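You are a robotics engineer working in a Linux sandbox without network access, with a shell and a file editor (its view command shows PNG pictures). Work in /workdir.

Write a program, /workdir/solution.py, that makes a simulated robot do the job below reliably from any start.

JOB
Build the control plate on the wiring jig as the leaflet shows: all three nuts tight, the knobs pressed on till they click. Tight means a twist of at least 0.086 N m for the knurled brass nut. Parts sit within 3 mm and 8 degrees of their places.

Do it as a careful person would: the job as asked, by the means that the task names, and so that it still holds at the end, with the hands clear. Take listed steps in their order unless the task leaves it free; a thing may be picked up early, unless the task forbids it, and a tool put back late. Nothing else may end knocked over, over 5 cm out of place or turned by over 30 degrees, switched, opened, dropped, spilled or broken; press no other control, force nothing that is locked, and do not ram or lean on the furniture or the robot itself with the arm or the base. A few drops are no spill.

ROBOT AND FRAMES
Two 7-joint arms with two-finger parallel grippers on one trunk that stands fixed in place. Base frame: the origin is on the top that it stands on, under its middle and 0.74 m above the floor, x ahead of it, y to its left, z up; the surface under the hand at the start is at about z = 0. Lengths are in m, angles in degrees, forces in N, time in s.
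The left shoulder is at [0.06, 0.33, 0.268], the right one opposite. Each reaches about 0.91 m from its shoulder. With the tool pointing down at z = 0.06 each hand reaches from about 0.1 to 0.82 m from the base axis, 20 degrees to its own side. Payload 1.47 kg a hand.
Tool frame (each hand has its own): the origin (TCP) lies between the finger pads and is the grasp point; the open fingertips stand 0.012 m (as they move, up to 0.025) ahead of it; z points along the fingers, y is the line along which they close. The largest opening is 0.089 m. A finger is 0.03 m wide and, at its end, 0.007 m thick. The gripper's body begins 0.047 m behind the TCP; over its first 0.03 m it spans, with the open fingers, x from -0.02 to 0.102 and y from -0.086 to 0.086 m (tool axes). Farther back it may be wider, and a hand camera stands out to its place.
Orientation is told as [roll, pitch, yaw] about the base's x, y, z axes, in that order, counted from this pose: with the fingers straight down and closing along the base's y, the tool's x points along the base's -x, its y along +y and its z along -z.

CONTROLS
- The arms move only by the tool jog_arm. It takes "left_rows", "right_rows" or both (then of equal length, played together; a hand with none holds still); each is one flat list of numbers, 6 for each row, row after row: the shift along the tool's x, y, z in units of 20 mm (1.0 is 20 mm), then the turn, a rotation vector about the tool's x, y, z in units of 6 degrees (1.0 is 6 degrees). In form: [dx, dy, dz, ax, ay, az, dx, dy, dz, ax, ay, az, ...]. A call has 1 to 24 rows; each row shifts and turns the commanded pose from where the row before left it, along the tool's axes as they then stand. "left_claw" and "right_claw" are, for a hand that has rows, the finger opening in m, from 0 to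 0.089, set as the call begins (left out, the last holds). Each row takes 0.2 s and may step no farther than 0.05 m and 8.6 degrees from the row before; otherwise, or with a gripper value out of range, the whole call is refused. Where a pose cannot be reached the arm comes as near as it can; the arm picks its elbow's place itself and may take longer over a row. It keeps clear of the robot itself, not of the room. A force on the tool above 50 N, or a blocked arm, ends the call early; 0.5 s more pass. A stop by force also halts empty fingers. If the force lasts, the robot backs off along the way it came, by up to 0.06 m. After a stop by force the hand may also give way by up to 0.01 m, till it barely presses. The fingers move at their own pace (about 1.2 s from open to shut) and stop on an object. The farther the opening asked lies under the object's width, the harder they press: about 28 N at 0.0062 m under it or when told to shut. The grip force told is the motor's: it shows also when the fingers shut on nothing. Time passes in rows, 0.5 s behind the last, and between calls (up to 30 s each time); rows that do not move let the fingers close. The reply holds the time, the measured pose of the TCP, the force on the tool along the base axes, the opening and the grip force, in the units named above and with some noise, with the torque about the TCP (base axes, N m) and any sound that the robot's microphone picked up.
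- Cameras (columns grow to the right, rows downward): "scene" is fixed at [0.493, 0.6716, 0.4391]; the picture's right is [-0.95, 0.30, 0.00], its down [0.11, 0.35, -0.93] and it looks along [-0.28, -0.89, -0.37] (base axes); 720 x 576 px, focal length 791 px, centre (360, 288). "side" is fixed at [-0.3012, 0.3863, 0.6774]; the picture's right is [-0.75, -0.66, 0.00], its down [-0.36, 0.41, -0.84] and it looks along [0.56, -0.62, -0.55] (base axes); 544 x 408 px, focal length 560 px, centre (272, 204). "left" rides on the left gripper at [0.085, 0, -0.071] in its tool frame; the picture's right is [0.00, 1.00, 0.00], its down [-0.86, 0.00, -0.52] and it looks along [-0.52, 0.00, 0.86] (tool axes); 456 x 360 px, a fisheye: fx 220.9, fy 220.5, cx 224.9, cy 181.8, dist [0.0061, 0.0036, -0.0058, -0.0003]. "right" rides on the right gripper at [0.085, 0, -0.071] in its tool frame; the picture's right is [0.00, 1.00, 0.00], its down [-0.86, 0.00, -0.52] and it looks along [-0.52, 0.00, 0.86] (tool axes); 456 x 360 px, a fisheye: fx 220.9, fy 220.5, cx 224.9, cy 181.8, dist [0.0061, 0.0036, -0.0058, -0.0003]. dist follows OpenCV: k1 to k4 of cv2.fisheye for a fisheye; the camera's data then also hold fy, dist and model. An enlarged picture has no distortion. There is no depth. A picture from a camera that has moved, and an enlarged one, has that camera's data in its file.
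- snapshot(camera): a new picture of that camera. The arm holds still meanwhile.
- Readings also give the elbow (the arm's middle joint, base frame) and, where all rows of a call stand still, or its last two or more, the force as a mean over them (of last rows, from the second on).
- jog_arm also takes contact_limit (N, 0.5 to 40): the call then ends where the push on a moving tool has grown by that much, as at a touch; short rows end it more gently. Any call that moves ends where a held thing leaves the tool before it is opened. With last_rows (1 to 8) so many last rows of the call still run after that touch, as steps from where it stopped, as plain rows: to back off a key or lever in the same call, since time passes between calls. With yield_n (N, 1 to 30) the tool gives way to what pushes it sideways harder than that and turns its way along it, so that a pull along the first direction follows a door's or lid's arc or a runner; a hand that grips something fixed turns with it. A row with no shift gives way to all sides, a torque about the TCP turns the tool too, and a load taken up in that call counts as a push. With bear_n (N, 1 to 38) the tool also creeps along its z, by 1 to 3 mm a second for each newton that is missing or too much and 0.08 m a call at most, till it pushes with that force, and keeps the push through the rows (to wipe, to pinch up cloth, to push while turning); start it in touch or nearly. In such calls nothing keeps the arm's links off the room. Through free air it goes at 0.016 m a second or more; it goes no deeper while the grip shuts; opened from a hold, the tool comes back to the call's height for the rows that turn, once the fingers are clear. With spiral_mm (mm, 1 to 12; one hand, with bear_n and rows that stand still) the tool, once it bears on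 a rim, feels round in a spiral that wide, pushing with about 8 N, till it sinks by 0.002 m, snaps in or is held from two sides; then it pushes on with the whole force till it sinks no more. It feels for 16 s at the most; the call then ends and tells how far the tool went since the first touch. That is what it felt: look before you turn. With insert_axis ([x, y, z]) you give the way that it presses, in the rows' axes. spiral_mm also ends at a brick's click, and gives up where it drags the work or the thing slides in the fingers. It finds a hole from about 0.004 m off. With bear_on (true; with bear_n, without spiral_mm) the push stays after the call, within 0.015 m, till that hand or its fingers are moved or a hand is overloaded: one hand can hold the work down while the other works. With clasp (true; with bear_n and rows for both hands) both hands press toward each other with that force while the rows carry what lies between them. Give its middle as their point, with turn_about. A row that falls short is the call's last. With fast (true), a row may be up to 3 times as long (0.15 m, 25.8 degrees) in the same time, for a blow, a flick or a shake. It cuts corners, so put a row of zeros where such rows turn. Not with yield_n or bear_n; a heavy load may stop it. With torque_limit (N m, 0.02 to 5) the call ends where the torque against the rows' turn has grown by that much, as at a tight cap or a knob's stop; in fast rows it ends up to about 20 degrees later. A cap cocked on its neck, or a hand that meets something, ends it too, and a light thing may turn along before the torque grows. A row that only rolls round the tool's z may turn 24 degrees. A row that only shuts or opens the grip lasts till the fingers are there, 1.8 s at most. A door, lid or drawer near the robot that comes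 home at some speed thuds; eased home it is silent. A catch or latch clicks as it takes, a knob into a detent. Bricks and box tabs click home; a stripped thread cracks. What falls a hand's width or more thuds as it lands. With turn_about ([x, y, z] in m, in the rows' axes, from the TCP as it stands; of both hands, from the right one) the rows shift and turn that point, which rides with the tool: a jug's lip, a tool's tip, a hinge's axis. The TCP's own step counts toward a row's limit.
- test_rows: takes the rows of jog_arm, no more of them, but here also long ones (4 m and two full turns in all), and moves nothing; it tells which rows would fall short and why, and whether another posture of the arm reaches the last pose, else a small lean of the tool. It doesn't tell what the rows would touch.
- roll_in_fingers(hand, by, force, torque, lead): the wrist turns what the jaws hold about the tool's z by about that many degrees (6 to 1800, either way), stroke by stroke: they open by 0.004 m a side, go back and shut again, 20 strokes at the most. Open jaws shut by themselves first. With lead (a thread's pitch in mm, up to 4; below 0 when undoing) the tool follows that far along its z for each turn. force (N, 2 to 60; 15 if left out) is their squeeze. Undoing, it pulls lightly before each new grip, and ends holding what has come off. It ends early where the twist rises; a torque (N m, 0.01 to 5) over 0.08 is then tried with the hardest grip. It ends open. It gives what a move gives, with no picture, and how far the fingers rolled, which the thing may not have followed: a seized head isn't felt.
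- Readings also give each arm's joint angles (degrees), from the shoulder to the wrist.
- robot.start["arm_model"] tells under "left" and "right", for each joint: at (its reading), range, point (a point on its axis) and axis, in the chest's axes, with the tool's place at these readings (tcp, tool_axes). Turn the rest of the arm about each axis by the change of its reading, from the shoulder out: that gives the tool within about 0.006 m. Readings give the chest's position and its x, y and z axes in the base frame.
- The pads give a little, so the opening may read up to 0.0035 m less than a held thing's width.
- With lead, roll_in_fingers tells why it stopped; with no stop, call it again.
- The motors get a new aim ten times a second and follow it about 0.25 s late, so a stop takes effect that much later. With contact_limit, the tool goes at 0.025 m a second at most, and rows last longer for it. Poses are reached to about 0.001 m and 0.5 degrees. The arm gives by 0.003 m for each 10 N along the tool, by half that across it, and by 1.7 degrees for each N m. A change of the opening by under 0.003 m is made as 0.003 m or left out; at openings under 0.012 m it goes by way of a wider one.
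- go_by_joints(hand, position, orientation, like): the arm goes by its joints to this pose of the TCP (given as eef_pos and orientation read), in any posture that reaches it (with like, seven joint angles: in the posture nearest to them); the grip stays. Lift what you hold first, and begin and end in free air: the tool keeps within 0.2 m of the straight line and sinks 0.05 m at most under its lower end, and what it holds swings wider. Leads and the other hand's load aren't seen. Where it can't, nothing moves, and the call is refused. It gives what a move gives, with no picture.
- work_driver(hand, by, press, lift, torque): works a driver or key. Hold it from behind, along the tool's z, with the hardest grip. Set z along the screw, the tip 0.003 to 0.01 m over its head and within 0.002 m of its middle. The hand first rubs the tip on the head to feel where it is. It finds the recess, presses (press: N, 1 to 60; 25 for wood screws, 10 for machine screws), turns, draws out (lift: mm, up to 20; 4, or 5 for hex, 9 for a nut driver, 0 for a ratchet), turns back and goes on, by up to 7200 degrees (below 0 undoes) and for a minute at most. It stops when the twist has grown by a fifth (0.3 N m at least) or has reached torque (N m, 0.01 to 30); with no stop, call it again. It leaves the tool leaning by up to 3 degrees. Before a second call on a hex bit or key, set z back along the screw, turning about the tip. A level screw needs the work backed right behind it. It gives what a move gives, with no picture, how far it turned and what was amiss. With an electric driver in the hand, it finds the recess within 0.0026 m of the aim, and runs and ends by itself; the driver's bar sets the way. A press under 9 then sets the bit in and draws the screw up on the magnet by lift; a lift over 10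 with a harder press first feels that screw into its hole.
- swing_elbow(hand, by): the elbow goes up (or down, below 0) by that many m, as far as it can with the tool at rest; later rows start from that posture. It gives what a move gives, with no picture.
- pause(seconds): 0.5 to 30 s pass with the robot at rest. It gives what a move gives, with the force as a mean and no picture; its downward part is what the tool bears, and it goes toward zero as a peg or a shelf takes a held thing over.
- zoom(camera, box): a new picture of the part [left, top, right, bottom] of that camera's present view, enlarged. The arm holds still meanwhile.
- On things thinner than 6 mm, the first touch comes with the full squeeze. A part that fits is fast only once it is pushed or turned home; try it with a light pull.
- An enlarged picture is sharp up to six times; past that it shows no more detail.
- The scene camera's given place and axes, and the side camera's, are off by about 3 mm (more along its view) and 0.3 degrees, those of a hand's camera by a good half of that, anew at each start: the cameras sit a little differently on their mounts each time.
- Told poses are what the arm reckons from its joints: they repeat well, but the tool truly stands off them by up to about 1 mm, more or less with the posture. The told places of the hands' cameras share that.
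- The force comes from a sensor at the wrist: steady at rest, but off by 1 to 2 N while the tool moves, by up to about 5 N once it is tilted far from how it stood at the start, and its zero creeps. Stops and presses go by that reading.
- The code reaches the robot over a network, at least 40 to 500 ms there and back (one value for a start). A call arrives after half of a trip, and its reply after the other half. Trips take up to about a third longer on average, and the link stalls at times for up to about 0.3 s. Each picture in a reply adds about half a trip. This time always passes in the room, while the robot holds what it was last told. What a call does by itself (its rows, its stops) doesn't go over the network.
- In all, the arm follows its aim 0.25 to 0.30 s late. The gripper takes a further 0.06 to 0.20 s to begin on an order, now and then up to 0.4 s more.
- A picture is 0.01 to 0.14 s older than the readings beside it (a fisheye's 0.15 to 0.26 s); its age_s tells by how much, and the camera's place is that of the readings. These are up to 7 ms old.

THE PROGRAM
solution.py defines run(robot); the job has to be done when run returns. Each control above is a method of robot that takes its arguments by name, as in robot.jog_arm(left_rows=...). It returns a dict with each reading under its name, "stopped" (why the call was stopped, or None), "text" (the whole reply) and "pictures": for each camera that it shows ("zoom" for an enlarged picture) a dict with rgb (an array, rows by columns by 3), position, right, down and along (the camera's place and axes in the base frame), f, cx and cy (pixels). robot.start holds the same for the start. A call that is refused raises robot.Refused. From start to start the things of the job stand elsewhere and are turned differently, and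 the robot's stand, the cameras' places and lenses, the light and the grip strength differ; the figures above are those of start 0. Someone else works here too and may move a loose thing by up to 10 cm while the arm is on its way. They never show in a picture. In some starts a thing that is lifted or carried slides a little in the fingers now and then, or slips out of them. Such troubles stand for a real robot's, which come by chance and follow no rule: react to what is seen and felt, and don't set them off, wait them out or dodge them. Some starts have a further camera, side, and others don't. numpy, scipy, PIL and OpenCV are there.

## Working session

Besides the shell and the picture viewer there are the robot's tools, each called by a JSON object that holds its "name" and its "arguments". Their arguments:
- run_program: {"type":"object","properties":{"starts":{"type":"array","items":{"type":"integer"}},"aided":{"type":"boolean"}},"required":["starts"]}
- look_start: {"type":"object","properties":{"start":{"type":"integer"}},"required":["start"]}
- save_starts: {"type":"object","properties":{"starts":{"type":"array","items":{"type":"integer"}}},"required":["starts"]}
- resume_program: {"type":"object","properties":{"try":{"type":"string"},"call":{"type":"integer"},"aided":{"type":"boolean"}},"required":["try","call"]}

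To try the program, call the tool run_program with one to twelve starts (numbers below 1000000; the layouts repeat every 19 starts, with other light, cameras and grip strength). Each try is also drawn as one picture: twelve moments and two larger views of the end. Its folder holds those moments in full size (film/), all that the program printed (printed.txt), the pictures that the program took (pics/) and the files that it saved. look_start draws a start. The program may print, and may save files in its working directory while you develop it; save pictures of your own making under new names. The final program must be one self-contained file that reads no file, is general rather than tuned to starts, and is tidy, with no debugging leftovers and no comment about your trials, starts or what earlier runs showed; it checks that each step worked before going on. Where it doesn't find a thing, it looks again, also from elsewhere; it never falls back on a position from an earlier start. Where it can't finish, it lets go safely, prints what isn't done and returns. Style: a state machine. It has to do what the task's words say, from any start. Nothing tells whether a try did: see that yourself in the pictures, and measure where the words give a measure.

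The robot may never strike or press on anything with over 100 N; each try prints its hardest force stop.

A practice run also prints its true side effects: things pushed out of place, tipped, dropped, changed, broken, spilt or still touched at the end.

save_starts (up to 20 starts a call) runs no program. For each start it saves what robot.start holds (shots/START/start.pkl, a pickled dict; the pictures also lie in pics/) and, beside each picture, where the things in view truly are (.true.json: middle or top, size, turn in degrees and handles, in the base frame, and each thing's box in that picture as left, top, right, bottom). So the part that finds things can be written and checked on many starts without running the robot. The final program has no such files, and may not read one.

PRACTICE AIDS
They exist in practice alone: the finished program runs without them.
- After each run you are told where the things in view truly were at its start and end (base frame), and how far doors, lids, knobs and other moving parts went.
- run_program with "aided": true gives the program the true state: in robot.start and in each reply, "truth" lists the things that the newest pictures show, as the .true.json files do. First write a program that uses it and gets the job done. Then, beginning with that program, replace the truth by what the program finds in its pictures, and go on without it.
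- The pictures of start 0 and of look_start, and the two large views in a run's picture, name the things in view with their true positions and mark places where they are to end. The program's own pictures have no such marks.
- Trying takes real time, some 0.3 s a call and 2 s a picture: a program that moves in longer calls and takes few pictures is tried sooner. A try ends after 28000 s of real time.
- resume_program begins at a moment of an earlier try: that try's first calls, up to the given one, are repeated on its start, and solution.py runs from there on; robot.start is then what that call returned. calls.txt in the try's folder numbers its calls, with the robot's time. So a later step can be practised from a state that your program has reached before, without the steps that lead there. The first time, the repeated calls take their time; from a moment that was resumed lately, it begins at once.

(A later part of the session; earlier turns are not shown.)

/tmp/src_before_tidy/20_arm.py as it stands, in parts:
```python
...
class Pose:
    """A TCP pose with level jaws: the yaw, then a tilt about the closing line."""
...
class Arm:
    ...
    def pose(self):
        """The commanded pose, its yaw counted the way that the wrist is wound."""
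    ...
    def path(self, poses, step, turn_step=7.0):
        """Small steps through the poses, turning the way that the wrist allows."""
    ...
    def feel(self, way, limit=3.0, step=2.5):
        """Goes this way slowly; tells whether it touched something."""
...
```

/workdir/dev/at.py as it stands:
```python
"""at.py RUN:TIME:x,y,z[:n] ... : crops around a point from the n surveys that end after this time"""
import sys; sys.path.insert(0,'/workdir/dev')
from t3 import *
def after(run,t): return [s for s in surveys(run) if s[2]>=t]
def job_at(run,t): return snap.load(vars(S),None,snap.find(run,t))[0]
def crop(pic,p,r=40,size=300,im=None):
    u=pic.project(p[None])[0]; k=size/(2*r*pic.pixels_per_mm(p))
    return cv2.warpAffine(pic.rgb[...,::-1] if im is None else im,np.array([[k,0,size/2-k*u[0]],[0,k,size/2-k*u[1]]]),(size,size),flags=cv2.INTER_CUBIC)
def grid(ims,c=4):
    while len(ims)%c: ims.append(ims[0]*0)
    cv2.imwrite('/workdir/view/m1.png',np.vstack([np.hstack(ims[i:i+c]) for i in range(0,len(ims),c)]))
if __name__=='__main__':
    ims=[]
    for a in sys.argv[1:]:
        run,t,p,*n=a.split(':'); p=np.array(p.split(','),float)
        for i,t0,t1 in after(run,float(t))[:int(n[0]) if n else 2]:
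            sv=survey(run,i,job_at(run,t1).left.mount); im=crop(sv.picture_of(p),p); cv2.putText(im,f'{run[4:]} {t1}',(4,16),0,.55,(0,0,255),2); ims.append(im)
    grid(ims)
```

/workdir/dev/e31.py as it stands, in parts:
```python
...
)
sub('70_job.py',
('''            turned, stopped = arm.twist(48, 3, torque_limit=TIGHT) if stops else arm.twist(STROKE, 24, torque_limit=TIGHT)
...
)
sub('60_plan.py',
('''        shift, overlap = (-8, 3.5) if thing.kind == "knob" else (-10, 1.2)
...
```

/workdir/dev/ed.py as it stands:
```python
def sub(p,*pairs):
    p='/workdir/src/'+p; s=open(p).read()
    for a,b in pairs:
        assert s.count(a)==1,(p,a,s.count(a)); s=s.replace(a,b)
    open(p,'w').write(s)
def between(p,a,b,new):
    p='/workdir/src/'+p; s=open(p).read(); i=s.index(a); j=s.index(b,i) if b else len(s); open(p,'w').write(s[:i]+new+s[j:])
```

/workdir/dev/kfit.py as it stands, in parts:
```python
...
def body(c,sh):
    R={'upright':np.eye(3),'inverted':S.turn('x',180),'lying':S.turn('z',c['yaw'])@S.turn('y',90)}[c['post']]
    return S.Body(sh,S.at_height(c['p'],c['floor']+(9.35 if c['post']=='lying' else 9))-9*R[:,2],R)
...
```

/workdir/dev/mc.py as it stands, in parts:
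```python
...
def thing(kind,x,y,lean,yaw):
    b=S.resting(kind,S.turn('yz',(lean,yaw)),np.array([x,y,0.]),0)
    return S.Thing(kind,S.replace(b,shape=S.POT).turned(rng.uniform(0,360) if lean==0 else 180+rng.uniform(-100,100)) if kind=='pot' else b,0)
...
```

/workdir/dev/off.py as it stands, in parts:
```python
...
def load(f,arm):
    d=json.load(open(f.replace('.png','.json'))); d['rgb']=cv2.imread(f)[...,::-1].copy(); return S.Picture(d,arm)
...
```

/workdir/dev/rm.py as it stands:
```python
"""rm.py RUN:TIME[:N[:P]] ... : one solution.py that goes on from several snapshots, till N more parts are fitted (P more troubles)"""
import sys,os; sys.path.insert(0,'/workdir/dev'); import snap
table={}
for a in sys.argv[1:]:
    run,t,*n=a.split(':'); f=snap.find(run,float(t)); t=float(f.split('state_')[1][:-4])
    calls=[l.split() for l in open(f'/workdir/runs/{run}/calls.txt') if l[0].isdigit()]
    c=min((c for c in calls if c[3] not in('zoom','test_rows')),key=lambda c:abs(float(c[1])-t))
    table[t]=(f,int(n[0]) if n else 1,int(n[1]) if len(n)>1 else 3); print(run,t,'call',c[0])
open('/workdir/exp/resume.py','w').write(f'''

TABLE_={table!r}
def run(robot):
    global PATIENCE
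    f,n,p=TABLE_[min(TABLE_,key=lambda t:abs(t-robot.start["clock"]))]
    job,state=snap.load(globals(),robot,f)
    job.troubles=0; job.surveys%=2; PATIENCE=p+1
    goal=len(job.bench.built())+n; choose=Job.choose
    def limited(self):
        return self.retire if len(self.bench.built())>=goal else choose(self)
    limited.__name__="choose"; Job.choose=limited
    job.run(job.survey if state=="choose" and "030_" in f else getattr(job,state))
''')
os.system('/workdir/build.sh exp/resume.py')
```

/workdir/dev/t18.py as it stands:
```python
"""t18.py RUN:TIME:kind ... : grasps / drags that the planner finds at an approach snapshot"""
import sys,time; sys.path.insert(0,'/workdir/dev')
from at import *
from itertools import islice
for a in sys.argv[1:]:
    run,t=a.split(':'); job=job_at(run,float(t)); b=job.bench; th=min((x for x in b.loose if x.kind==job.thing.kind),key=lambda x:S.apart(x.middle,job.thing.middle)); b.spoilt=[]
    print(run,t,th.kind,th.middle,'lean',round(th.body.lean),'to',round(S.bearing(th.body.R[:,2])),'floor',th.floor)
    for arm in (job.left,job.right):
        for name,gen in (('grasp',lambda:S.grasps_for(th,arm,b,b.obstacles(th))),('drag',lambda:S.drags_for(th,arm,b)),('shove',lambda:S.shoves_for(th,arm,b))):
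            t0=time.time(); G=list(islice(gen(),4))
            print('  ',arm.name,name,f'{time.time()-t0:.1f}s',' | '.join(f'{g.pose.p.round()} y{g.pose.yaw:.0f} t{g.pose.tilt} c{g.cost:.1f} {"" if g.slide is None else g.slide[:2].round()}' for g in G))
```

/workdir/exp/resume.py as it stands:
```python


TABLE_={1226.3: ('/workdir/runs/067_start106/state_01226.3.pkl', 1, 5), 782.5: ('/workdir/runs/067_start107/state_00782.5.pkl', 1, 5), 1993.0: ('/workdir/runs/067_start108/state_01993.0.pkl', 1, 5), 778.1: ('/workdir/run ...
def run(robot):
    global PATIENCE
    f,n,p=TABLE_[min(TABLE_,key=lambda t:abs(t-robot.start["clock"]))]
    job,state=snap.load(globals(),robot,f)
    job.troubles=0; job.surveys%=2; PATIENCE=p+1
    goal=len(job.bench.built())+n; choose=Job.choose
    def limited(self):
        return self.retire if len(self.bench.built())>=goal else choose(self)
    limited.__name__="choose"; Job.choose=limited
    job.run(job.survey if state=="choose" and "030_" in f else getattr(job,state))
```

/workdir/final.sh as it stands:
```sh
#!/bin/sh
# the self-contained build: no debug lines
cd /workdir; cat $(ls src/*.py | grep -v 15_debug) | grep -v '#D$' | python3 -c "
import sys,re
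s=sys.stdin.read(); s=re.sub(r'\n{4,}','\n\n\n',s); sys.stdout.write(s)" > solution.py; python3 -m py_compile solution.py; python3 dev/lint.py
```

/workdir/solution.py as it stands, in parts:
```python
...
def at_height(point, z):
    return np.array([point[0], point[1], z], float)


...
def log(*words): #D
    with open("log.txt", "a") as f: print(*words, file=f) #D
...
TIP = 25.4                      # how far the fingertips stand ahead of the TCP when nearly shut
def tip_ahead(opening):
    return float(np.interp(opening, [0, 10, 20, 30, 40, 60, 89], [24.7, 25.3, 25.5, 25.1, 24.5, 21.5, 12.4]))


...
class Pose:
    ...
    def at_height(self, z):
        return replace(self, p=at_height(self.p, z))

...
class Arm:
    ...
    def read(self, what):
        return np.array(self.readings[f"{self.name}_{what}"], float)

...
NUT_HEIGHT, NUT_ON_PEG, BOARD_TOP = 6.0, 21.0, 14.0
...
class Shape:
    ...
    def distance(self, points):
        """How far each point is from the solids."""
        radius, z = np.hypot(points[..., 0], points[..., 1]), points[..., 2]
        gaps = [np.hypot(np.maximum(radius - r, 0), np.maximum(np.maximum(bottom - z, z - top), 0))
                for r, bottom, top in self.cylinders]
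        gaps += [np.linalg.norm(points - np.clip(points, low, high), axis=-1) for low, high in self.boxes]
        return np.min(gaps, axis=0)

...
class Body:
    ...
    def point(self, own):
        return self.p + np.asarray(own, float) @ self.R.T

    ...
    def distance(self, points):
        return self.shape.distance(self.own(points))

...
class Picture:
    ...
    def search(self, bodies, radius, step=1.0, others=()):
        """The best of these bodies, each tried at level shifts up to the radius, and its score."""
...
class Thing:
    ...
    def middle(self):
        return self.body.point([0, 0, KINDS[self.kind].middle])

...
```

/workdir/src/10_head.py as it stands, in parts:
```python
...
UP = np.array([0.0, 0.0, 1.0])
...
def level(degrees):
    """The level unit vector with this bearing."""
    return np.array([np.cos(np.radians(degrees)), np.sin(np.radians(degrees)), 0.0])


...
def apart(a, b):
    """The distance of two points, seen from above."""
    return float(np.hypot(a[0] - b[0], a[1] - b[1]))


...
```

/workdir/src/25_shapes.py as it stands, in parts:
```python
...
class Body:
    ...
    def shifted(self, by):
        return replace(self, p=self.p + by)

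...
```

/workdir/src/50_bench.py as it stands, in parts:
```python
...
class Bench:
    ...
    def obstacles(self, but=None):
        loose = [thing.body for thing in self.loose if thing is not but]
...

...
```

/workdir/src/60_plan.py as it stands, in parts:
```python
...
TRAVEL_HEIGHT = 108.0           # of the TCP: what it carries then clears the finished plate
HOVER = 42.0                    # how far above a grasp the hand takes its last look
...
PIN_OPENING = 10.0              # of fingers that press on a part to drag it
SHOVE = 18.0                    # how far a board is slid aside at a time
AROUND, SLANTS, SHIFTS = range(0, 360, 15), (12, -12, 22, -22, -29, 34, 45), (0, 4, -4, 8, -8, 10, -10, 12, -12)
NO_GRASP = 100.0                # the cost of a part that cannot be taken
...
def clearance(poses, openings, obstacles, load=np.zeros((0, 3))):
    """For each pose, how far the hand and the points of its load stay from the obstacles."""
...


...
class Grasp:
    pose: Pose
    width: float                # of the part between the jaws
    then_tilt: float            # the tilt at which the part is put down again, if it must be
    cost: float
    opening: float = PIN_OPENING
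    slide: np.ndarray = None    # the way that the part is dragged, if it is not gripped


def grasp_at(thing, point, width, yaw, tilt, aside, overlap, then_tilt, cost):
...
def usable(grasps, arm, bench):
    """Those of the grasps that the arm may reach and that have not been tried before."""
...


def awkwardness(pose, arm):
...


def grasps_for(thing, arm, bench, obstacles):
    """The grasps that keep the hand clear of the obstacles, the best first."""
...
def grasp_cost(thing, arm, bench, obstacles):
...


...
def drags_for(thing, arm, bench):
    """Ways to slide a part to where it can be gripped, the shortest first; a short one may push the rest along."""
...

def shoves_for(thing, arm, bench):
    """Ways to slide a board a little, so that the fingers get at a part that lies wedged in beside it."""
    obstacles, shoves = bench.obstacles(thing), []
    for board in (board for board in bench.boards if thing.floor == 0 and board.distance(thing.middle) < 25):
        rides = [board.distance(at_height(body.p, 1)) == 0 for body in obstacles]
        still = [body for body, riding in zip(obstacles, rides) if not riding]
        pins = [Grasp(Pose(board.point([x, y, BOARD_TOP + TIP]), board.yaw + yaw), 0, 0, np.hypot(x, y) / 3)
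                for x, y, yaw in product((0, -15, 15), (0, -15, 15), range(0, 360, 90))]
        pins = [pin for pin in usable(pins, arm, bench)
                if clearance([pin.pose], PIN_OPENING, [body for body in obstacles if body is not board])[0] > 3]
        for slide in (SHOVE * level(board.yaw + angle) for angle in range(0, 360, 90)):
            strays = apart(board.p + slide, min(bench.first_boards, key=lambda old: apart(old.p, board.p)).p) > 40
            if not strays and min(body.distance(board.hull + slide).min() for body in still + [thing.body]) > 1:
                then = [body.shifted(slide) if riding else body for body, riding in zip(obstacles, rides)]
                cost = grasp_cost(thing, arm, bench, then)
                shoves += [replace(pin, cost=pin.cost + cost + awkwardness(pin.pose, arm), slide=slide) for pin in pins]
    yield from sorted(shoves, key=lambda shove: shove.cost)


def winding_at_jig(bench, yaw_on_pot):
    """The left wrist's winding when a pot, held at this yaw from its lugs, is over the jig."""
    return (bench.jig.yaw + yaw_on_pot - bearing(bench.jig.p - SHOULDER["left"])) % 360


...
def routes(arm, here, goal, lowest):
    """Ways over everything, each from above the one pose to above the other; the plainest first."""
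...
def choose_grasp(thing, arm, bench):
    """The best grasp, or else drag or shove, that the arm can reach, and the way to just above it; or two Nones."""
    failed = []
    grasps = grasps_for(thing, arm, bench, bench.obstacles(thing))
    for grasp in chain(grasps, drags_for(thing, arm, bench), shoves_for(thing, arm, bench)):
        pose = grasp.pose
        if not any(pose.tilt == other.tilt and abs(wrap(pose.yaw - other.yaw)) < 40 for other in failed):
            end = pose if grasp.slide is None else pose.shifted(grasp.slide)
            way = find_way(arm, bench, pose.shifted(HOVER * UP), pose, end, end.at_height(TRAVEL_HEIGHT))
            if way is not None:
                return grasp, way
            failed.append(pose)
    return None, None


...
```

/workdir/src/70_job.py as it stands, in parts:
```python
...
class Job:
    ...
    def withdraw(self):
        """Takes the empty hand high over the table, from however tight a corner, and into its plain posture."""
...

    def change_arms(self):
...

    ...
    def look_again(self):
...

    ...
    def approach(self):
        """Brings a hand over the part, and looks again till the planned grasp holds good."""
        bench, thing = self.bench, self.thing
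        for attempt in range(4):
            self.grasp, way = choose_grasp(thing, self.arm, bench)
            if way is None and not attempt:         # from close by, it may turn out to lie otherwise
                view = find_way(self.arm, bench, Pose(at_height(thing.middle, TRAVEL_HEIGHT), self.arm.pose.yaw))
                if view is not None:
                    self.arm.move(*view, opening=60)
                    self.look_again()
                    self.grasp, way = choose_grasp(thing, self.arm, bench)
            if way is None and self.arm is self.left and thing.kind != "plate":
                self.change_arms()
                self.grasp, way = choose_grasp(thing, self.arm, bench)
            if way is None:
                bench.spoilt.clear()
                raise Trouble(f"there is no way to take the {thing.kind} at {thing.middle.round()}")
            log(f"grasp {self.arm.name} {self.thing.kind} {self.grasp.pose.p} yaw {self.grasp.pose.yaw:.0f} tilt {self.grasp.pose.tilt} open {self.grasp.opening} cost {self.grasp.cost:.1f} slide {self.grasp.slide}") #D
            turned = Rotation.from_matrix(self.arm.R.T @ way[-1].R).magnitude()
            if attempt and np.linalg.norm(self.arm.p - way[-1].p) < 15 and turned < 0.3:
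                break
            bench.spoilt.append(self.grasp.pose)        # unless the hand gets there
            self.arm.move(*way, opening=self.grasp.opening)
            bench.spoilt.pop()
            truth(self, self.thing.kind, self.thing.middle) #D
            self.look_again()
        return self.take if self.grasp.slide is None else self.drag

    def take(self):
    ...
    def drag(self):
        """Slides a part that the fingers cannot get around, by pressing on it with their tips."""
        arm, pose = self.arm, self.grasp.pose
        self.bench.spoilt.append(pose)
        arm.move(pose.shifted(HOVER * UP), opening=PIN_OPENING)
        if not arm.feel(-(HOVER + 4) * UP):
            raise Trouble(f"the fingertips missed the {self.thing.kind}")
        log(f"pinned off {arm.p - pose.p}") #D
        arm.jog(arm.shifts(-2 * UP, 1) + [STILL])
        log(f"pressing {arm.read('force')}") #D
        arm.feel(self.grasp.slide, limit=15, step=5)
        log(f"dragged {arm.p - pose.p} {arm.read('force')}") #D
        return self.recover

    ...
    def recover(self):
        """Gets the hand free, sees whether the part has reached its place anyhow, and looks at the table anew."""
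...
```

{"name": "resume_program", "arguments": {"try": "067_start106", "call": 746}}

```text
start 106: the program ran to its end; ended at 1480 s after 157 calls; force stops 0; side effects: none; picture: runs/072_start106/film.png
truly, at the start (base frame, m): control pot middle [0.139, -0.075, 0.017], turned -179.0 degrees; control pot middle [0.255, 0.007, 0.017], turned 103.0 degrees; control pot middle [0.304, 0.178, 0.017], turned 70.0 degrees; control plate middle [0.355, -0.063, 0.015], turned -77.0 degrees; knurled brass nut middle [0.226, -0.271, 0.024], turned 90.0 degrees; black dome knob middle [0.295, -0.315, 0.023], turned 70.0 degrees; knurled brass nut middle [0.276, -0.271, 0.024], turned 90.0 degrees; black dome knob middle [0.372, 0.082, 0.009], turned 163.0 degrees; knurled brass nut middle [0.326, -0.271, 0.024], turned 90.0 degrees; black dome knob middle [0.334, -0.422, 0.009], turned 34.0 degrees; control plate leaflet middle [0.571, -0.057, 0.133], turned -92.0 degrees; plate rest middle [0.355, -0.063, 0.007], turned -77.0 degrees; knob board middle [0.276, -0.299, 0.013], turned -90.0 degrees; pole piece middle [0.344, 0.246, 0.021], turned -90.0 degrees; pole piece middle [0.312, 0.246, 0.021], turned -90.0 degrees; pole piece middle [0.28, 0.246, 0.021], turned -90.0 degrees
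truly, at the end (base frame, m): control pot middle [0.249, -0.075, 0.03], turned -93.0 degrees; control pot middle [0.248, -0.12, 0.03], turned -93.0 degrees; control pot middle [0.247, -0.165, 0.03], turned -92.0 degrees; control plate middle [0.254, -0.12, 0.028], turned -91.0 degrees; knurled brass nut middle [0.254, -0.075, 0.033], turned -11.0 degrees; black dome knob middle [0.295, -0.331, 0.023], turned 71.0 degrees; knurled brass nut middle [0.252, -0.166, 0.033], turned -92.0 degrees; black dome knob middle [0.372, 0.082, 0.009], turned 163.0 degrees; knurled brass nut middle [0.253, -0.121, 0.033], turned 146.0 degrees; black dome knob middle [0.334, -0.422, 0.009], turned 34.0 degrees; plate rest middle [0.355, -0.063, 0.007], turned -77.0 degrees; control plate leaflet middle [0.571, -0.057, 0.133], turned -92.0 degrees; pole piece middle [0.28, 0.246, 0.021], turned -90.0 degrees; pole piece middle [0.312, 0.246, 0.021], turned -90.0 degrees; pole piece middle [0.248, 0.246, 0.021], turned -90.0 degrees; pole piece middle [0.344, 0.246, 0.021], turned -90.0 degrees
Not done: 1 nuts not tight; 3 knobs not clicked
```

{"name": "resume_program", "arguments": {"try": "067_start108", "call": 1359}}

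```text
start 108: the program ran to its end; ended at 2784 s after 484 calls; force stops 0; side effects: none; picture: runs/073_start108/film.png
truly, at the start (base frame, m): control pot middle [0.262, -0.067, 0.017], turned 171.0 degrees; control pot middle [0.156, 0.061, 0.017], turned 49.0 degrees; control pot middle [0.086, 0.077, 0.017], turned 72.0 degrees; control plate middle [0.32, -0.07, 0.015], turned -90.0 degrees; knurled brass nut middle [0.257, -0.226, 0.024], turned 69.0 degrees; black dome knob middle [0.113, -0.164, 0.009], turned -136.0 degrees; knurled brass nut middle [0.303, -0.245, 0.024], turned 69.0 degrees; black dome knob middle [0.37, -0.082, 0.009], turned -3.0 degrees; knurled brass nut middle [0.35, -0.263, 0.024], turned 69.0 degrees; black dome knob middle [0.253, -0.131, 0.009], turned 122.0 degrees; control plate leaflet middle [0.521, -0.08, 0.133], turned -88.0 degrees; plate rest middle [0.32, -0.07, 0.007], turned -90.0 degrees; knob board middle [0.293, -0.271, 0.013], turned -111.0 degrees
truly, at the end (base frame, m): control pot middle [0.199, -0.115, 0.03], turned -93.0 degrees; control pot middle [0.2, -0.07, 0.03], turned -94.0 degrees; control pot middle [0.2, -0.025, 0.03], turned -93.0 degrees; control plate middle [0.205, -0.07, 0.028], turned -90.0 degrees; knurled brass nut middle [0.205, -0.026, 0.032], turned -107.0 degrees; black dome knob middle [0.136, -0.299, 0.009], turned -123.0 degrees; knurled brass nut middle [0.205, -0.071, 0.033], turned 125.0 degrees; black dome knob middle [0.205, -0.071, 0.046], turned -18.0 degrees; knurled brass nut middle [0.204, -0.116, 0.033], turned -70.0 degrees; black dome knob middle [0.205, -0.026, 0.046], turned 1.0 degrees; plate rest middle [0.321, -0.07, 0.007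], turned -91.0 degrees; knob board middle [0.293, -0.271, 0.013], turned -111.0 degrees; control plate leaflet middle [0.521, -0.08, 0.133], turned -88.0 degrees
Trouble in approach: there is no way to take the knob at [ 136. -299.    9.]
Trouble in approach: there is no way to take the knob at [ 136. -299.    9.]
Trouble in approach: there is no way to take the knob at [ 136. -299.    9.]
Trouble in approach: there is no way to take the knob at [ 136. -299.    9.]
Trouble in approach: there is no way to take the knob at [ 136. -299.    9.]
Not done: 1 knobs not clicked
```

```bash
cd /workdir; grep -v "^  *\[v\|^seated\|^  [a-z]* \(upright\|lying\|inv\)" runs/070_start110/log.txt | cut -c1-170 | head -60; echo; grep "nut" runs/071_start107/log.txt | cut -c1-150 | head -12; echo; sed -n '/^--- approach/,/TROUBLE/p' runs/073_start108/log.txt | cut -c1-200 | head -14
```

```text
--- recover t=778 [-14   5  36]
--- survey t=800 [-10   5  48]
posture [ 54.5 -14.5   0.4 107.2   0.2  87.2 -90.3] [289.2   2.6 379.6]
--- take_stock t=858 [-6 17 90]
rest [382.7 -39.4  14.1] 8 s0.93
plate [(array([322.9, -87.4,  14.1]), -2, 0.88)]
  boards [([270.0, -331.0], [149.0, 112.0]), ([280.0, 268.0], [90.0, 169.0])] leaflets [([449.0, -42.0], 1, 222), ([476.0, 278.0], 0, 46)]
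--- choose t=858 [-6 17 90]
--- straighten t=858 [-6 17 90]
--- choose t=936 [-11   5  48]
--- approach t=936 [-11   5  48]
grasp left plate [322.9 -87.4  27.7] yaw 90 tilt 0.0 open 10.0 cost 0.9 slide [10.  0.  0.]
look plate lean 1 to 19 [324.1 -87.8   2.6] moved [ 1.2 -0.4  1.5] yaw -2 floor 0 s0.80
grasp left plate [324.1 -87.8  29.5] yaw 79 tilt 0.0 open 10.0 cost 0.7 slide [9.2 3.8 0. ]
--- drag t=943 [-16   7  39]
TROUBLE in drag: the fingertips missed the plate
--- recover t=954 [-12   8  34]
--- survey t=977 [-11   5  48]
posture [ 53.6 -14.3   1.2 106.8   0.3  87.4 -90.4] [289.6   1.7 380.1]
--- take_stock t=1035 [-3 17 89]
rest [382.5 -39.6  14.1] 8 s0.93
plate [(array([323.5, -88.7,  14.1]), -2, 0.89)]
  boards [([270.0, -332.0], [149.0, 111.0]), ([280.0, 267.0], [92.0, 169.0])] leaflets [([450.0, -40.0], 1, 222), ([476.0, 278.0], 0, 46)]
--- choose t=1035 [-3 17 89]
--- straighten t=1035 [-3 17 89]
--- choose t=1057 [-7  3 48]
--- approach t=1057 [-7  3 48]
grasp left plate [323.5 -88.7  27.7] yaw 30 tilt 0.0 open 10.0 cost 1.0 slide [9.2 3.8 0. ]
look plate lean 0 to 0 [324.1 -87.5   1.2] moved [0.6 1.2 0.1] yaw -2 floor 0 s0.79
grasp left plate [324.1 -87.5  27.8] yaw 30 tilt 0.0 open 10.0 cost 0.8 slide [9.2 3.8 0. ]
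--- drag t=1065 [-12   6  40]
pinned off [-0.2  0.9 -0.2]
pressing [-1.5  1.3  4. ]
dragged [8.3 3.2 0. ] [-2.1 -0.5  3.7]
--- recover t=1077 [-12   9  34]
--- survey t=1101 [-15   7  49]
posture [ 53.6 -14.4   1.2 107.1   0.3  87.3 -90.3] [289.7   2.7 379.5]
--- take_stock t=1159 [-7 17 90]
rest [382.6 -39.3  14.1] 8 s0.93
plate [(array([330.9, -84.8,  14.1]), -3, 0.87)]
  boards [([270.0, -331.0], [149.0, 113.0]), ([280.0, 268.0], [90.0, 169.0])] leaflets [([450.0, -42.0], 1, 222), ([476.0, 278.0], 0, 46)]
--- choose t=1159 [-7 17 90]
--- straighten t=1159 [-7 17 90]
--- choose t=1209 [-13   6  49]
--- approach t=1209 [-13   6  49]
grasp left plate [333.5 -28.8  26.1] yaw 87 tilt 0 open 44.0 cost 2.3 slide None
look plate lean 0 to 0 [332.  -85.2   1.3] moved [ 1.1 -0.4  0.2] yaw -3 floor 0 s0.79
grasp left plate [333.6 -49.2  26.1] yaw 87 tilt 0 open 44.0 cost 1.4 slide None
look plate lean 0 to 0 [332.  -85.5   1.4] moved [ 0.  -0.3  0.1] yaw -3 floor 0 s0.81
grasp left plate [333.4 -53.5  26.1] yaw 87 tilt 0 open 44.0 cost 1.4 slide None
--- take t=1219 [-15   6  38]
at grasp off [-0.2 -0.3 -2.2]
width 33.6
--- fit_plate t=1232 [-16  10  33]
held [31.6 -0.  23.9] moved [ 0.1 -0.  -0.7] lean 0.2 yaw 0.4 s0.74
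  lowered to 38.8 touch False off [0.7 0.1]
  lowered to 27.8 touch True off [-0.   0.1]
--- choose t=1266 [-11   4  45]
--- retire t=1266 [-11   4  45]

seated? nut 0 off [ 2.7 -7.4  8.9] lean 0.0 yaw -179.9 s0.30
seated? nut -1 off [ 2.7 -6.3  6.4] lean 0.0 yaw -179.9 s0.33
seated? nut 1 off [ 2.7 -6.4  7.9] lean 0.0 yaw -179.9 s0.31
  nut upright 0 [ 353.8 -214.1    3. ] yaw 0 floor 0 s0.91
  nut upright 0 [ 264.5 -301.2   24. ] yaw 0 floor 21 s0.87
  nut upright 0 [ 308.9 -278.1   24. ] yaw 0 floor 21 s0.77
grasp left nut [ 308.9 -278.1   47.6] yaw 15 tilt 0 open 25.664828809706236 cost 0.0 slide None
look nut lean 0 to 0 [ 309.6 -277.9   24. ] moved [0.7 0.1 0. ] yaw 0 floor 21 s0.90
grasp left nut [ 309.6 -277.9   47.6] yaw 15 tilt 0 open 25.664828809706236 cost 0.0 slide None
--- fit_nut t=902 [-11  10  58]

--- approach t=2087 [-3  0 41]
posture [ 54.7 -14.5   0.3 107.    0.1  87.3 -89.9] [289.1   2.1 380.2]
posture [-17.3 -23.   46.2 106.2  16.6  90.2  74.5] [357.6 -62.1 380.2]
TROUBLE in approach: there is no way to take the knob at [ 136. -299.    9.]
--- approach t=2241 [-2  0 42]
posture [ 54.6 -14.4   0.3 107.    0.1  87.4 -90.4] [289.2   2.4 379.8]
posture [-16.8 -23.1  45.9 106.5  16.3  89.9  74.9] [357.5 -62.6 379.9]
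TROUBLE in approach: there is no way to take the knob at [ 136. -299.    9.]
--- approach t=2395 [-3  0 42]
posture [ 54.2 -14.4   0.6 107.    0.3  87.4 -90.3] [289.7   2.8 380. ]
posture [-16.7 -23.2  45.8 106.5  16.4  89.9  74.6] [357.3 -62.7 380.2]
TROUBLE in approach: there is no way to take the knob at [ 136. -299.    9.]
--- approach t=2548 [-1  0 42]
posture [ 55.1 -14.2   0.  106.9   0.   87.5 -89.8] [289.1   2.2 379.2]
```

```bash
cd /workdir; python3 - <<'E'
import sys; sys.path.insert(0,'dev')
from ed import *
sub('70_job.py',("if not arm.feel(-(HOVER + 4) * UP):","if not arm.feel(-(HOVER + 7) * UP):"))
E
python3 dev/rm.py 067_start108:1993:1:5; cat >> exp/resume.py <<'E'


def run(robot):
    f,n,p=list(TABLE_.values())[0]
    job,state=snap.load(globals(),robot,f)
    job.recover()
    if job.arm is not job.left: job.change_arms()
    job.withdraw()
    b=job.bench; b.spoilt=[]
    th=min((x for x in b.loose if x.kind=='knob'),key=lambda x:apart(x.middle,[136,-299]))
    arm=job.left
    def ask(*poses):
        rows=arm.rows(arm.path(poses,400,60))
        return len(rows),robot.test_rows(left_rows=np.ravel(rows).tolist())["text"][:420].replace("\n"," / ")
    for g in grasps_for(th,arm,b,b.obstacles(th)):
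        print(g.pose,g.cost)
        for dz in (76,42,0):
            print('   ',dz,ask(g.pose.shifted(dz*UP)))
        for way in routes(arm,arm.pose,g.pose.shifted(42*UP),TRAVEL_HEIGHT):
            steps=[s for s in arm.path(way,40,20) if s.p[2]>=min(way[0].p[2],way[-1].p[2])]
            print('    clear',clearance(steps,30,b.obstacles()).min().round(1),clearance([way[0],way[-1]],30,b.obstacles()).round(1))
    for yaw,tilt,d in product((208,),(-29,-22),(15,30,50)):
        print(yaw,tilt,d,ask(Pose(np.array([140.,-298,32])+d*level(28),yaw,tilt)))
E
./build.sh exp/resume.py
```

```text
067_start108 1993.0 call 1359
```

{"name": "resume_program", "arguments": {"try": "067_start108", "call": 1359}}

```text
start 108: the program ran to its end; ended at 2029 s after 42 calls; force stops 0; side effects: none; picture: runs/074_start108/film.png
truly, at the start (base frame, m): control pot middle [0.262, -0.067, 0.017], turned 171.0 degrees; control pot middle [0.156, 0.061, 0.017], turned 49.0 degrees; control pot middle [0.086, 0.077, 0.017], turned 72.0 degrees; control plate middle [0.32, -0.07, 0.015], turned -90.0 degrees; knurled brass nut middle [0.257, -0.226, 0.024], turned 69.0 degrees; black dome knob middle [0.113, -0.164, 0.009], turned -136.0 degrees; knurled brass nut middle [0.303, -0.245, 0.024], turned 69.0 degrees; black dome knob middle [0.37, -0.082, 0.009], turned -3.0 degrees; knurled brass nut middle [0.35, -0.263, 0.024], turned 69.0 degrees; black dome knob middle [0.253, -0.131, 0.009], turned 122.0 degrees; control plate leaflet middle [0.521, -0.08, 0.133], turned -88.0 degrees; plate rest middle [0.32, -0.07, 0.007], turned -90.0 degrees; knob board middle [0.293, -0.271, 0.013], turned -111.0 degrees
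truly, at the end (base frame, m): control pot middle [0.199, -0.115, 0.03], turned -93.0 degrees; control plate middle [0.205, -0.07, 0.028], turned -90.0 degrees; knurled brass nut middle [0.205, -0.026, 0.032], turned -107.0 degrees; black dome knob middle [0.136, -0.299, 0.009], turned -123.0 degrees; knurled brass nut middle [0.205, -0.071, 0.033], turned 125.0 degrees; black dome knob middle [0.205, -0.071, 0.046], turned -18.0 degrees; knurled brass nut middle [0.204, -0.116, 0.033], turned -70.0 degrees; black dome knob middle [0.205, -0.026, 0.046], turned 1.0 degrees; control plate leaflet middle [0.521, -0.08, 0.133], turned -88.0 degrees; plate rest middle [0.321, -0.07, 0.007], turned -91.0 degrees
ft hand would fall short: row 3 (row 3: the arm would meet the robot's body; short by 0.024 m and 9.0 degrees; no clear posture reaches the last pose from here)")
    42 (3, "left hand would fall short: row 3 (row 3: the arm would meet the robot's body; short by 0.045 m and 16.0 degrees; no clear posture reaches the last pose from here)")
    0 (3, "left hand would fall short: row 3 (row 3: the arm would meet the robot's body; short by 0.048 m and 16.0 degrees; no clear posture reaches the last pose from here)")
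    clear 3.1 [251.    3.1]
    clear 3.1 [251.    3.1]
    clear 3.1 [251.    3.1]
    clear 0.0 [251.   0.]
    clear 0.0 [251.   0.]
    clear 0.0 [251.   0.]
Pose(p=array([ 139.2, -296.9,   32.3]), yaw=207.22917942590783, tilt=-29) 23.641476692655168
    76 (3, "left hand would fall short: row 3 (row 3: the arm would meet the robot's body; short by 0.016 m and 7.0 degrees; no clear posture reaches the last pose from here)")
    42 (3, "left hand would fall short: row 3 (row 3: the arm would meet the robot's body; short by 0.042 m and 16.0 degrees; no clear posture reaches the last pose from here)")
    0 (3, "left hand would fall short: row 3 (row 3: the arm would meet the robot's body; short by 0.045 m and 16.0 degrees; no clear posture reaches the last pose from here)")
    clear 4.2 [251.    4.2]
    clear 4.2 [251.    4.2]
    clear 4.2 [251.    4.2]
    clear 0.9 [251.    0.9]
    clear 0.9 [251.    0.9]
    clear 0.9 [251.    0.9]
Pose(p=array([ 139.7, -297.7,   32.3]), yaw=192.22917942590783, tilt=-29) 24.736348971087942
    76 (3, "left hand would fall short: row 3 (row 3: the arm would meet the robot's body; short by 0.024 m and 9.0 degrees; no clear posture reaches the last pose from here)")
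    42 (3, "left hand would fall short: row 3 (row 3: the arm would meet the robot's body; short by 0.045 m and 16.0 degrees; no clear posture reaches the last pose from here)")
    0 (3, "left hand would fall short: row 3 (row 3: the arm would meet the robot's body; short by 0.048 m and 16.0 degrees; no clear posture reaches the last pose from here)")
    clear 3.1 [251.    3.1]
    clear 3.1 [251.    3.1]
    clear 3.1 [251.    3.1]
    clear 0.0 [251.   0.]
    clear 0.0 [251.   0.]
    clear 0.0 [251.   0.]
208 -29 15 (3, 'every row is in reach')
208 -29 30 (3, 'every row is in reach')
208 -29 50 (3, 'every row is in reach')
208 -22 15 (3, 'every row is in reach')
208 -22 30 (3, 'every row is in reach')
208 -22 50 (3, 'every row is in reach')
```

```bash
cd /workdir; python3 - <<'E'
import sys; sys.path.insert(0,'dev')
from ed import *
between('60_plan.py','def shoves_for(','def winding_at_jig(','''def shoves_for(thing, arm, bench):
    """Ways to slide a board a little, so that the fingers get at a part that lies wedged in beside it."""
    obstacles, shoves = bench.obstacles(thing), []
    for board in (board for board in bench.boards if thing.floor == 0 and board.distance(thing.middle) < 25):
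        home = min((old.p for old in bench.first_boards), key=lambda point: apart(point, board.p))
        rides = [board.distance(at_height(body.p, 1)) == 0 for body in obstacles]
        still = [body for body, riding in zip(obstacles, rides) if not riding] + [thing.body]
        pins = [Grasp(Pose(board.point([x, y, BOARD_TOP + TIP]), board.yaw + yaw), 0, 0, np.hypot(x, y) / 3, shove=True)
                for x, y, yaw in product((0, -15, 15), (0, -15, 15), range(0, 360, 90))]
        pins = [pin for pin in usable(pins, arm, bench)
                if clearance([pin.pose], PIN_OPENING, [body for body in obstacles if body is not board])[0] > 3]
        for length, angle in product((18, 30), range(0, 360, 90)):
            slide = length * level(board.yaw + angle)
            if apart(board.p + slide, home) < 40 and min(body.distance(board.hull + slide).min() for body in still) > 1:
                then = [body.shifted(slide) if riding else body for body, riding in zip(obstacles, rides)]
                cost = grasp_cost(thing, arm, bench, then)
                shoves += [replace(pin, cost=pin.cost + cost + length + awkwardness(pin.pose, arm), slide=slide)
                           for pin in pins if cost < NO_GRASP]
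    yield from sorted(shoves, key=lambda shove: shove.cost)


''')
sub('60_plan.py',("SHOVE = 18.0                    # how far a board is slid aside at a time\n",""),
("    slide: np.ndarray = None    # the way that the part is dragged, if it is not gripped\n",
 "    slide: np.ndarray = None    # the way that the part is dragged, if it is not gripped\n    shove: bool = False         # whether a board is dragged off the part instead\n"),
("chain(grasps, drags_for(thing, arm, bench), shoves_for(thing, arm, bench)):","chain(grasps, drags_for(thing, arm, bench), [] if grasps else shoves_for(thing, arm, bench)):"))
sub('70_job.py',('''            bench.spoilt.pop()
            self.look_again()
''','''            bench.spoilt.pop()
            if self.grasp.shove:
                break
            self.look_again()
'''),
('"""Slides a part that the fingers cannot get around, by pressing on it with their tips."""','"""Slides a part that the fingers cannot get around, or the board beside it, by pressing with their tips."""'))
E
./final.sh; cp exp/final_v1.py solution.py; python3 dev/t18.py 067_start106:1470 | cut -c1-220
cat > dev/t20.py <<'E'
"""best grasp cost of every loose thing at the first choose, with the new and the old hand model"""
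import sys; sys.path.insert(0,'/workdir/dev')
from at import *
from itertools import product
from functools import lru_cache
new=S.hand_points
@lru_cache
def old(opening):
    tip, points = S.tip_ahead(opening), []
    for side, up in product((-1, 1), (0, 5, 10, 16, 23, 32, 42)):
        inner, link = opening / 2, np.interp(up, [0, 25, 45], [7, 13, 20])
        points += [[x, side * (inner + y), tip - up] for x in (-15, -10, -5, 0, 5, 10, 15) for y in (0, 7)]
        points += [[x, side * (inner + link), tip - up] for x in (-8, 0, 8)]
    return np.r_[np.array(points),new(opening)[2*8*17:]]
for run in sys.argv[1:]:
    t=int(re.search(r'--- approach t=(\d+)',open(f'/workdir/runs/{run}/log.txt').read())[1]); job=job_at(run,t+8); b=job.bench; b.spoilt=[]; out=[]
    for th in b.loose:
        r=[]
        for m in (old,new):
            S.hand_points=m; G=S.grasps_for(th,job.left,b,b.obstacles(th)); r.append((round(G[0].cost,1),G[0].pose.tilt) if G else (100,None))
        if abs(r[0][0]-r[1][0])>.5 or r[1][0]>9: out.append(f'{th.kind}{th.middle[:2].round()} {r[0]}->{r[1]}')
    print(run[4:],len(b.loose),'; '.join(out))
E
python3 dev/t20.py $(for s in 93 94 95 96 97 98 99 100 101 102 103 104; do echo 066_start$s; done) $(for s in 105 106 107 108 109 110 111; do echo 067_start$s; done) | sed 's/np.float64//g'
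```

```text
undefined []
once ['fit_pot', 'fit_nut', 'fit_knob', 'fit_plate']
attrs set()
long []
067_start106 1470 nut [ 272.93 -231.01    3.  ] lean 0 to 0 floor 0.0
   left grasp 0.7s 
   left drag 11.2s 
   left shove 3.7s [ 262. -297.   39.] y360 t0.0 c26.1 [ -0. -18.] | [ 262. -297.   39.] y90 t0.0 c26.3 [ -0. -18.] | [ 262. -297.   39.] y180 t0.0 c26.5 [ -0. -18.] | [ 262. -297.   39.] y270 t0.0 c28.1 [ -0. -18.]
   right grasp 0.6s 
   right drag 9.5s 
   right shove 3.4s [ 262. -297.   39.] y90 t0.0 c26.0 [ -0. -18.] | [ 262. -297.   39.] y180 t0.0 c26.2 [ -0. -18.] | [ 262. -297.   39.] y270 t0.0 c26.4 [ -0. -18.] | [ 262. -312.   39.] y90 t0.0 c28.1 [ -0. -18.]
start93 10 pot[400. 222.] ((12.3), 22)->((12.3), 22)
start94 10 pot[439. 165.] ((11.2), -12)->((11.2), -12); nut[ 168. -238.] ((12.2), 22)->((12.2), 22)
start95 10 knob[ 460. -348.] ((12.2), 22)->((12.2), 22); nut[ 179. -249.] ((11.6), -12)->((11.6), -12)
start96 10 knob[ 227. -286.] ((6.6), 0)->((12.0), 12); pot[374. 196.] ((11.3), -12)->((11.3), -12); nut[ 178. -249.] ((11.6), -12)->((11.6), -12)
start97 10 knob[ 416. -390.] ((13.4), 34)->((13.4), 34); knob[422.  13.] ((10.2), 0)->((10.2), 0)
start98 10 knob[ 184. -270.] ((12.2), 22)->((12.2), 22); knob[377.  66.] ((12.4), 0)->((10.2), 0); knob[371. -41.] ((6.9), 60.0)->((7.9), 60.0); pot[388. 167.] ((11.2), -12)->((11.2), -12)
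start99 10 knob[ 465. -330.] ((12.3), 22)->((12.3), 22)
start100 10 knob[ 218. -324.] ((11.3), 12)->((11.3), 12)
start101 10 knob[ 199. -230.] ((11.2), 12)->((11.2), 12)
start102 10 knob[ 425. -313.] ((11.2), 12)->((11.2), 12); knob[ 179. -235.] ((11.2), 12)->((11.2), 12); nut[ 209. -358.] ((11.5), -12)->((11.5), -12); nut[ 306. -355.] ((11.2), 12)->((11.2), 12)
start103 10 
start104 10 knob[ 419. -442.] ((19.3), 45)->((19.3), 45); knob[ 238. -411.] ((12.2), 22)->((12.2), 22); pot[ 194. -285.] ((11.5), -12)->((11.5), -12); nut[ 436. -378.] ((13.4), 34)->((13.4), 34); nut[ 386. -375.] ((12.2), 22)->((12.2), 22); nut[ 335. -369.] ((11.2), 12)->((11.2), 12)
start105 10 knob[ 418. -345.] ((12.4), 22)->((12.4), 22)
start106 10 knob[ 335. -421.] ((12.3), 22)->((12.3), 22); pot[250.   6.] ((0.3), 0)->((0.9), 0)
start107 10 knob[ 186. -331.] ((12.2), 22)->((12.2), 22); knob[ 271. -245.] ((12.0), 0)->((12.0), 0); knob[306. -67.] ((21.5), 12)->((21.7), 0)
start108 10 
start109 10 knob[ 452. -315.] ((11.2), 12)->((11.2), 12)
start110 10 knob[ 125. -218.] ((14.3), 22)->((14.3), 22); pot[88. 19.] ((11.5), -12)->((11.5), -12); nut[ 218. -307.] ((11.2), 12)->((11.2), 12)
start111 10 Traceback (most recent call last):
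  File "<stdin>", line 29, in <module>
  File "/workdir/dev/ed.py", line 4, in sub
    assert s.count(a)==1,(p,a,s.count(a)); s=s.replace(a,b)
           ^^^^^^^^^^^^^
AssertionError: ('/workdir/src/70_job.py', '            bench.spoilt.pop()\n            self.look_again()\n', 0)
```

```bash
cd /workdir; grep -n -B3 -A5 "bench.spoilt.pop()" src/70_job.py; cat exp/drops.py
```

```text
281-                break
282-            bench.spoilt.append(self.grasp.pose)        # unless the hand gets there
283-            self.arm.move(*way, opening=self.grasp.opening)
284:            bench.spoilt.pop()
285-            truth(self, self.thing.kind, self.thing.middle) #D
286-            self.look_again()
287-        return self.take if self.grasp.slide is None else self.drag
288-
289-    def take(self):


DROPS.update(pot=0.5, plate=0.4, nut=0.5, knob=0.5)
```

```bash
cd /workdir; python3 - <<'E'
import sys; sys.path.insert(0,'dev')
from ed import *
sub('70_job.py',('''            bench.spoilt.pop()
''','''            bench.spoilt.pop()
            if self.grasp.shove:
                break
'''),
('"""Slides a part that the fingers cannot get around, by pressing on it with their tips."""','"""Slides a part that the fingers cannot get around, or the board beside it, by pressing with their tips."""'))
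E
./final.sh; ./build.sh exp/drops.py
```

```text
undefined []
once ['fit_plate', 'fit_knob', 'fit_nut', 'fit_pot']
attrs set()
long []
```

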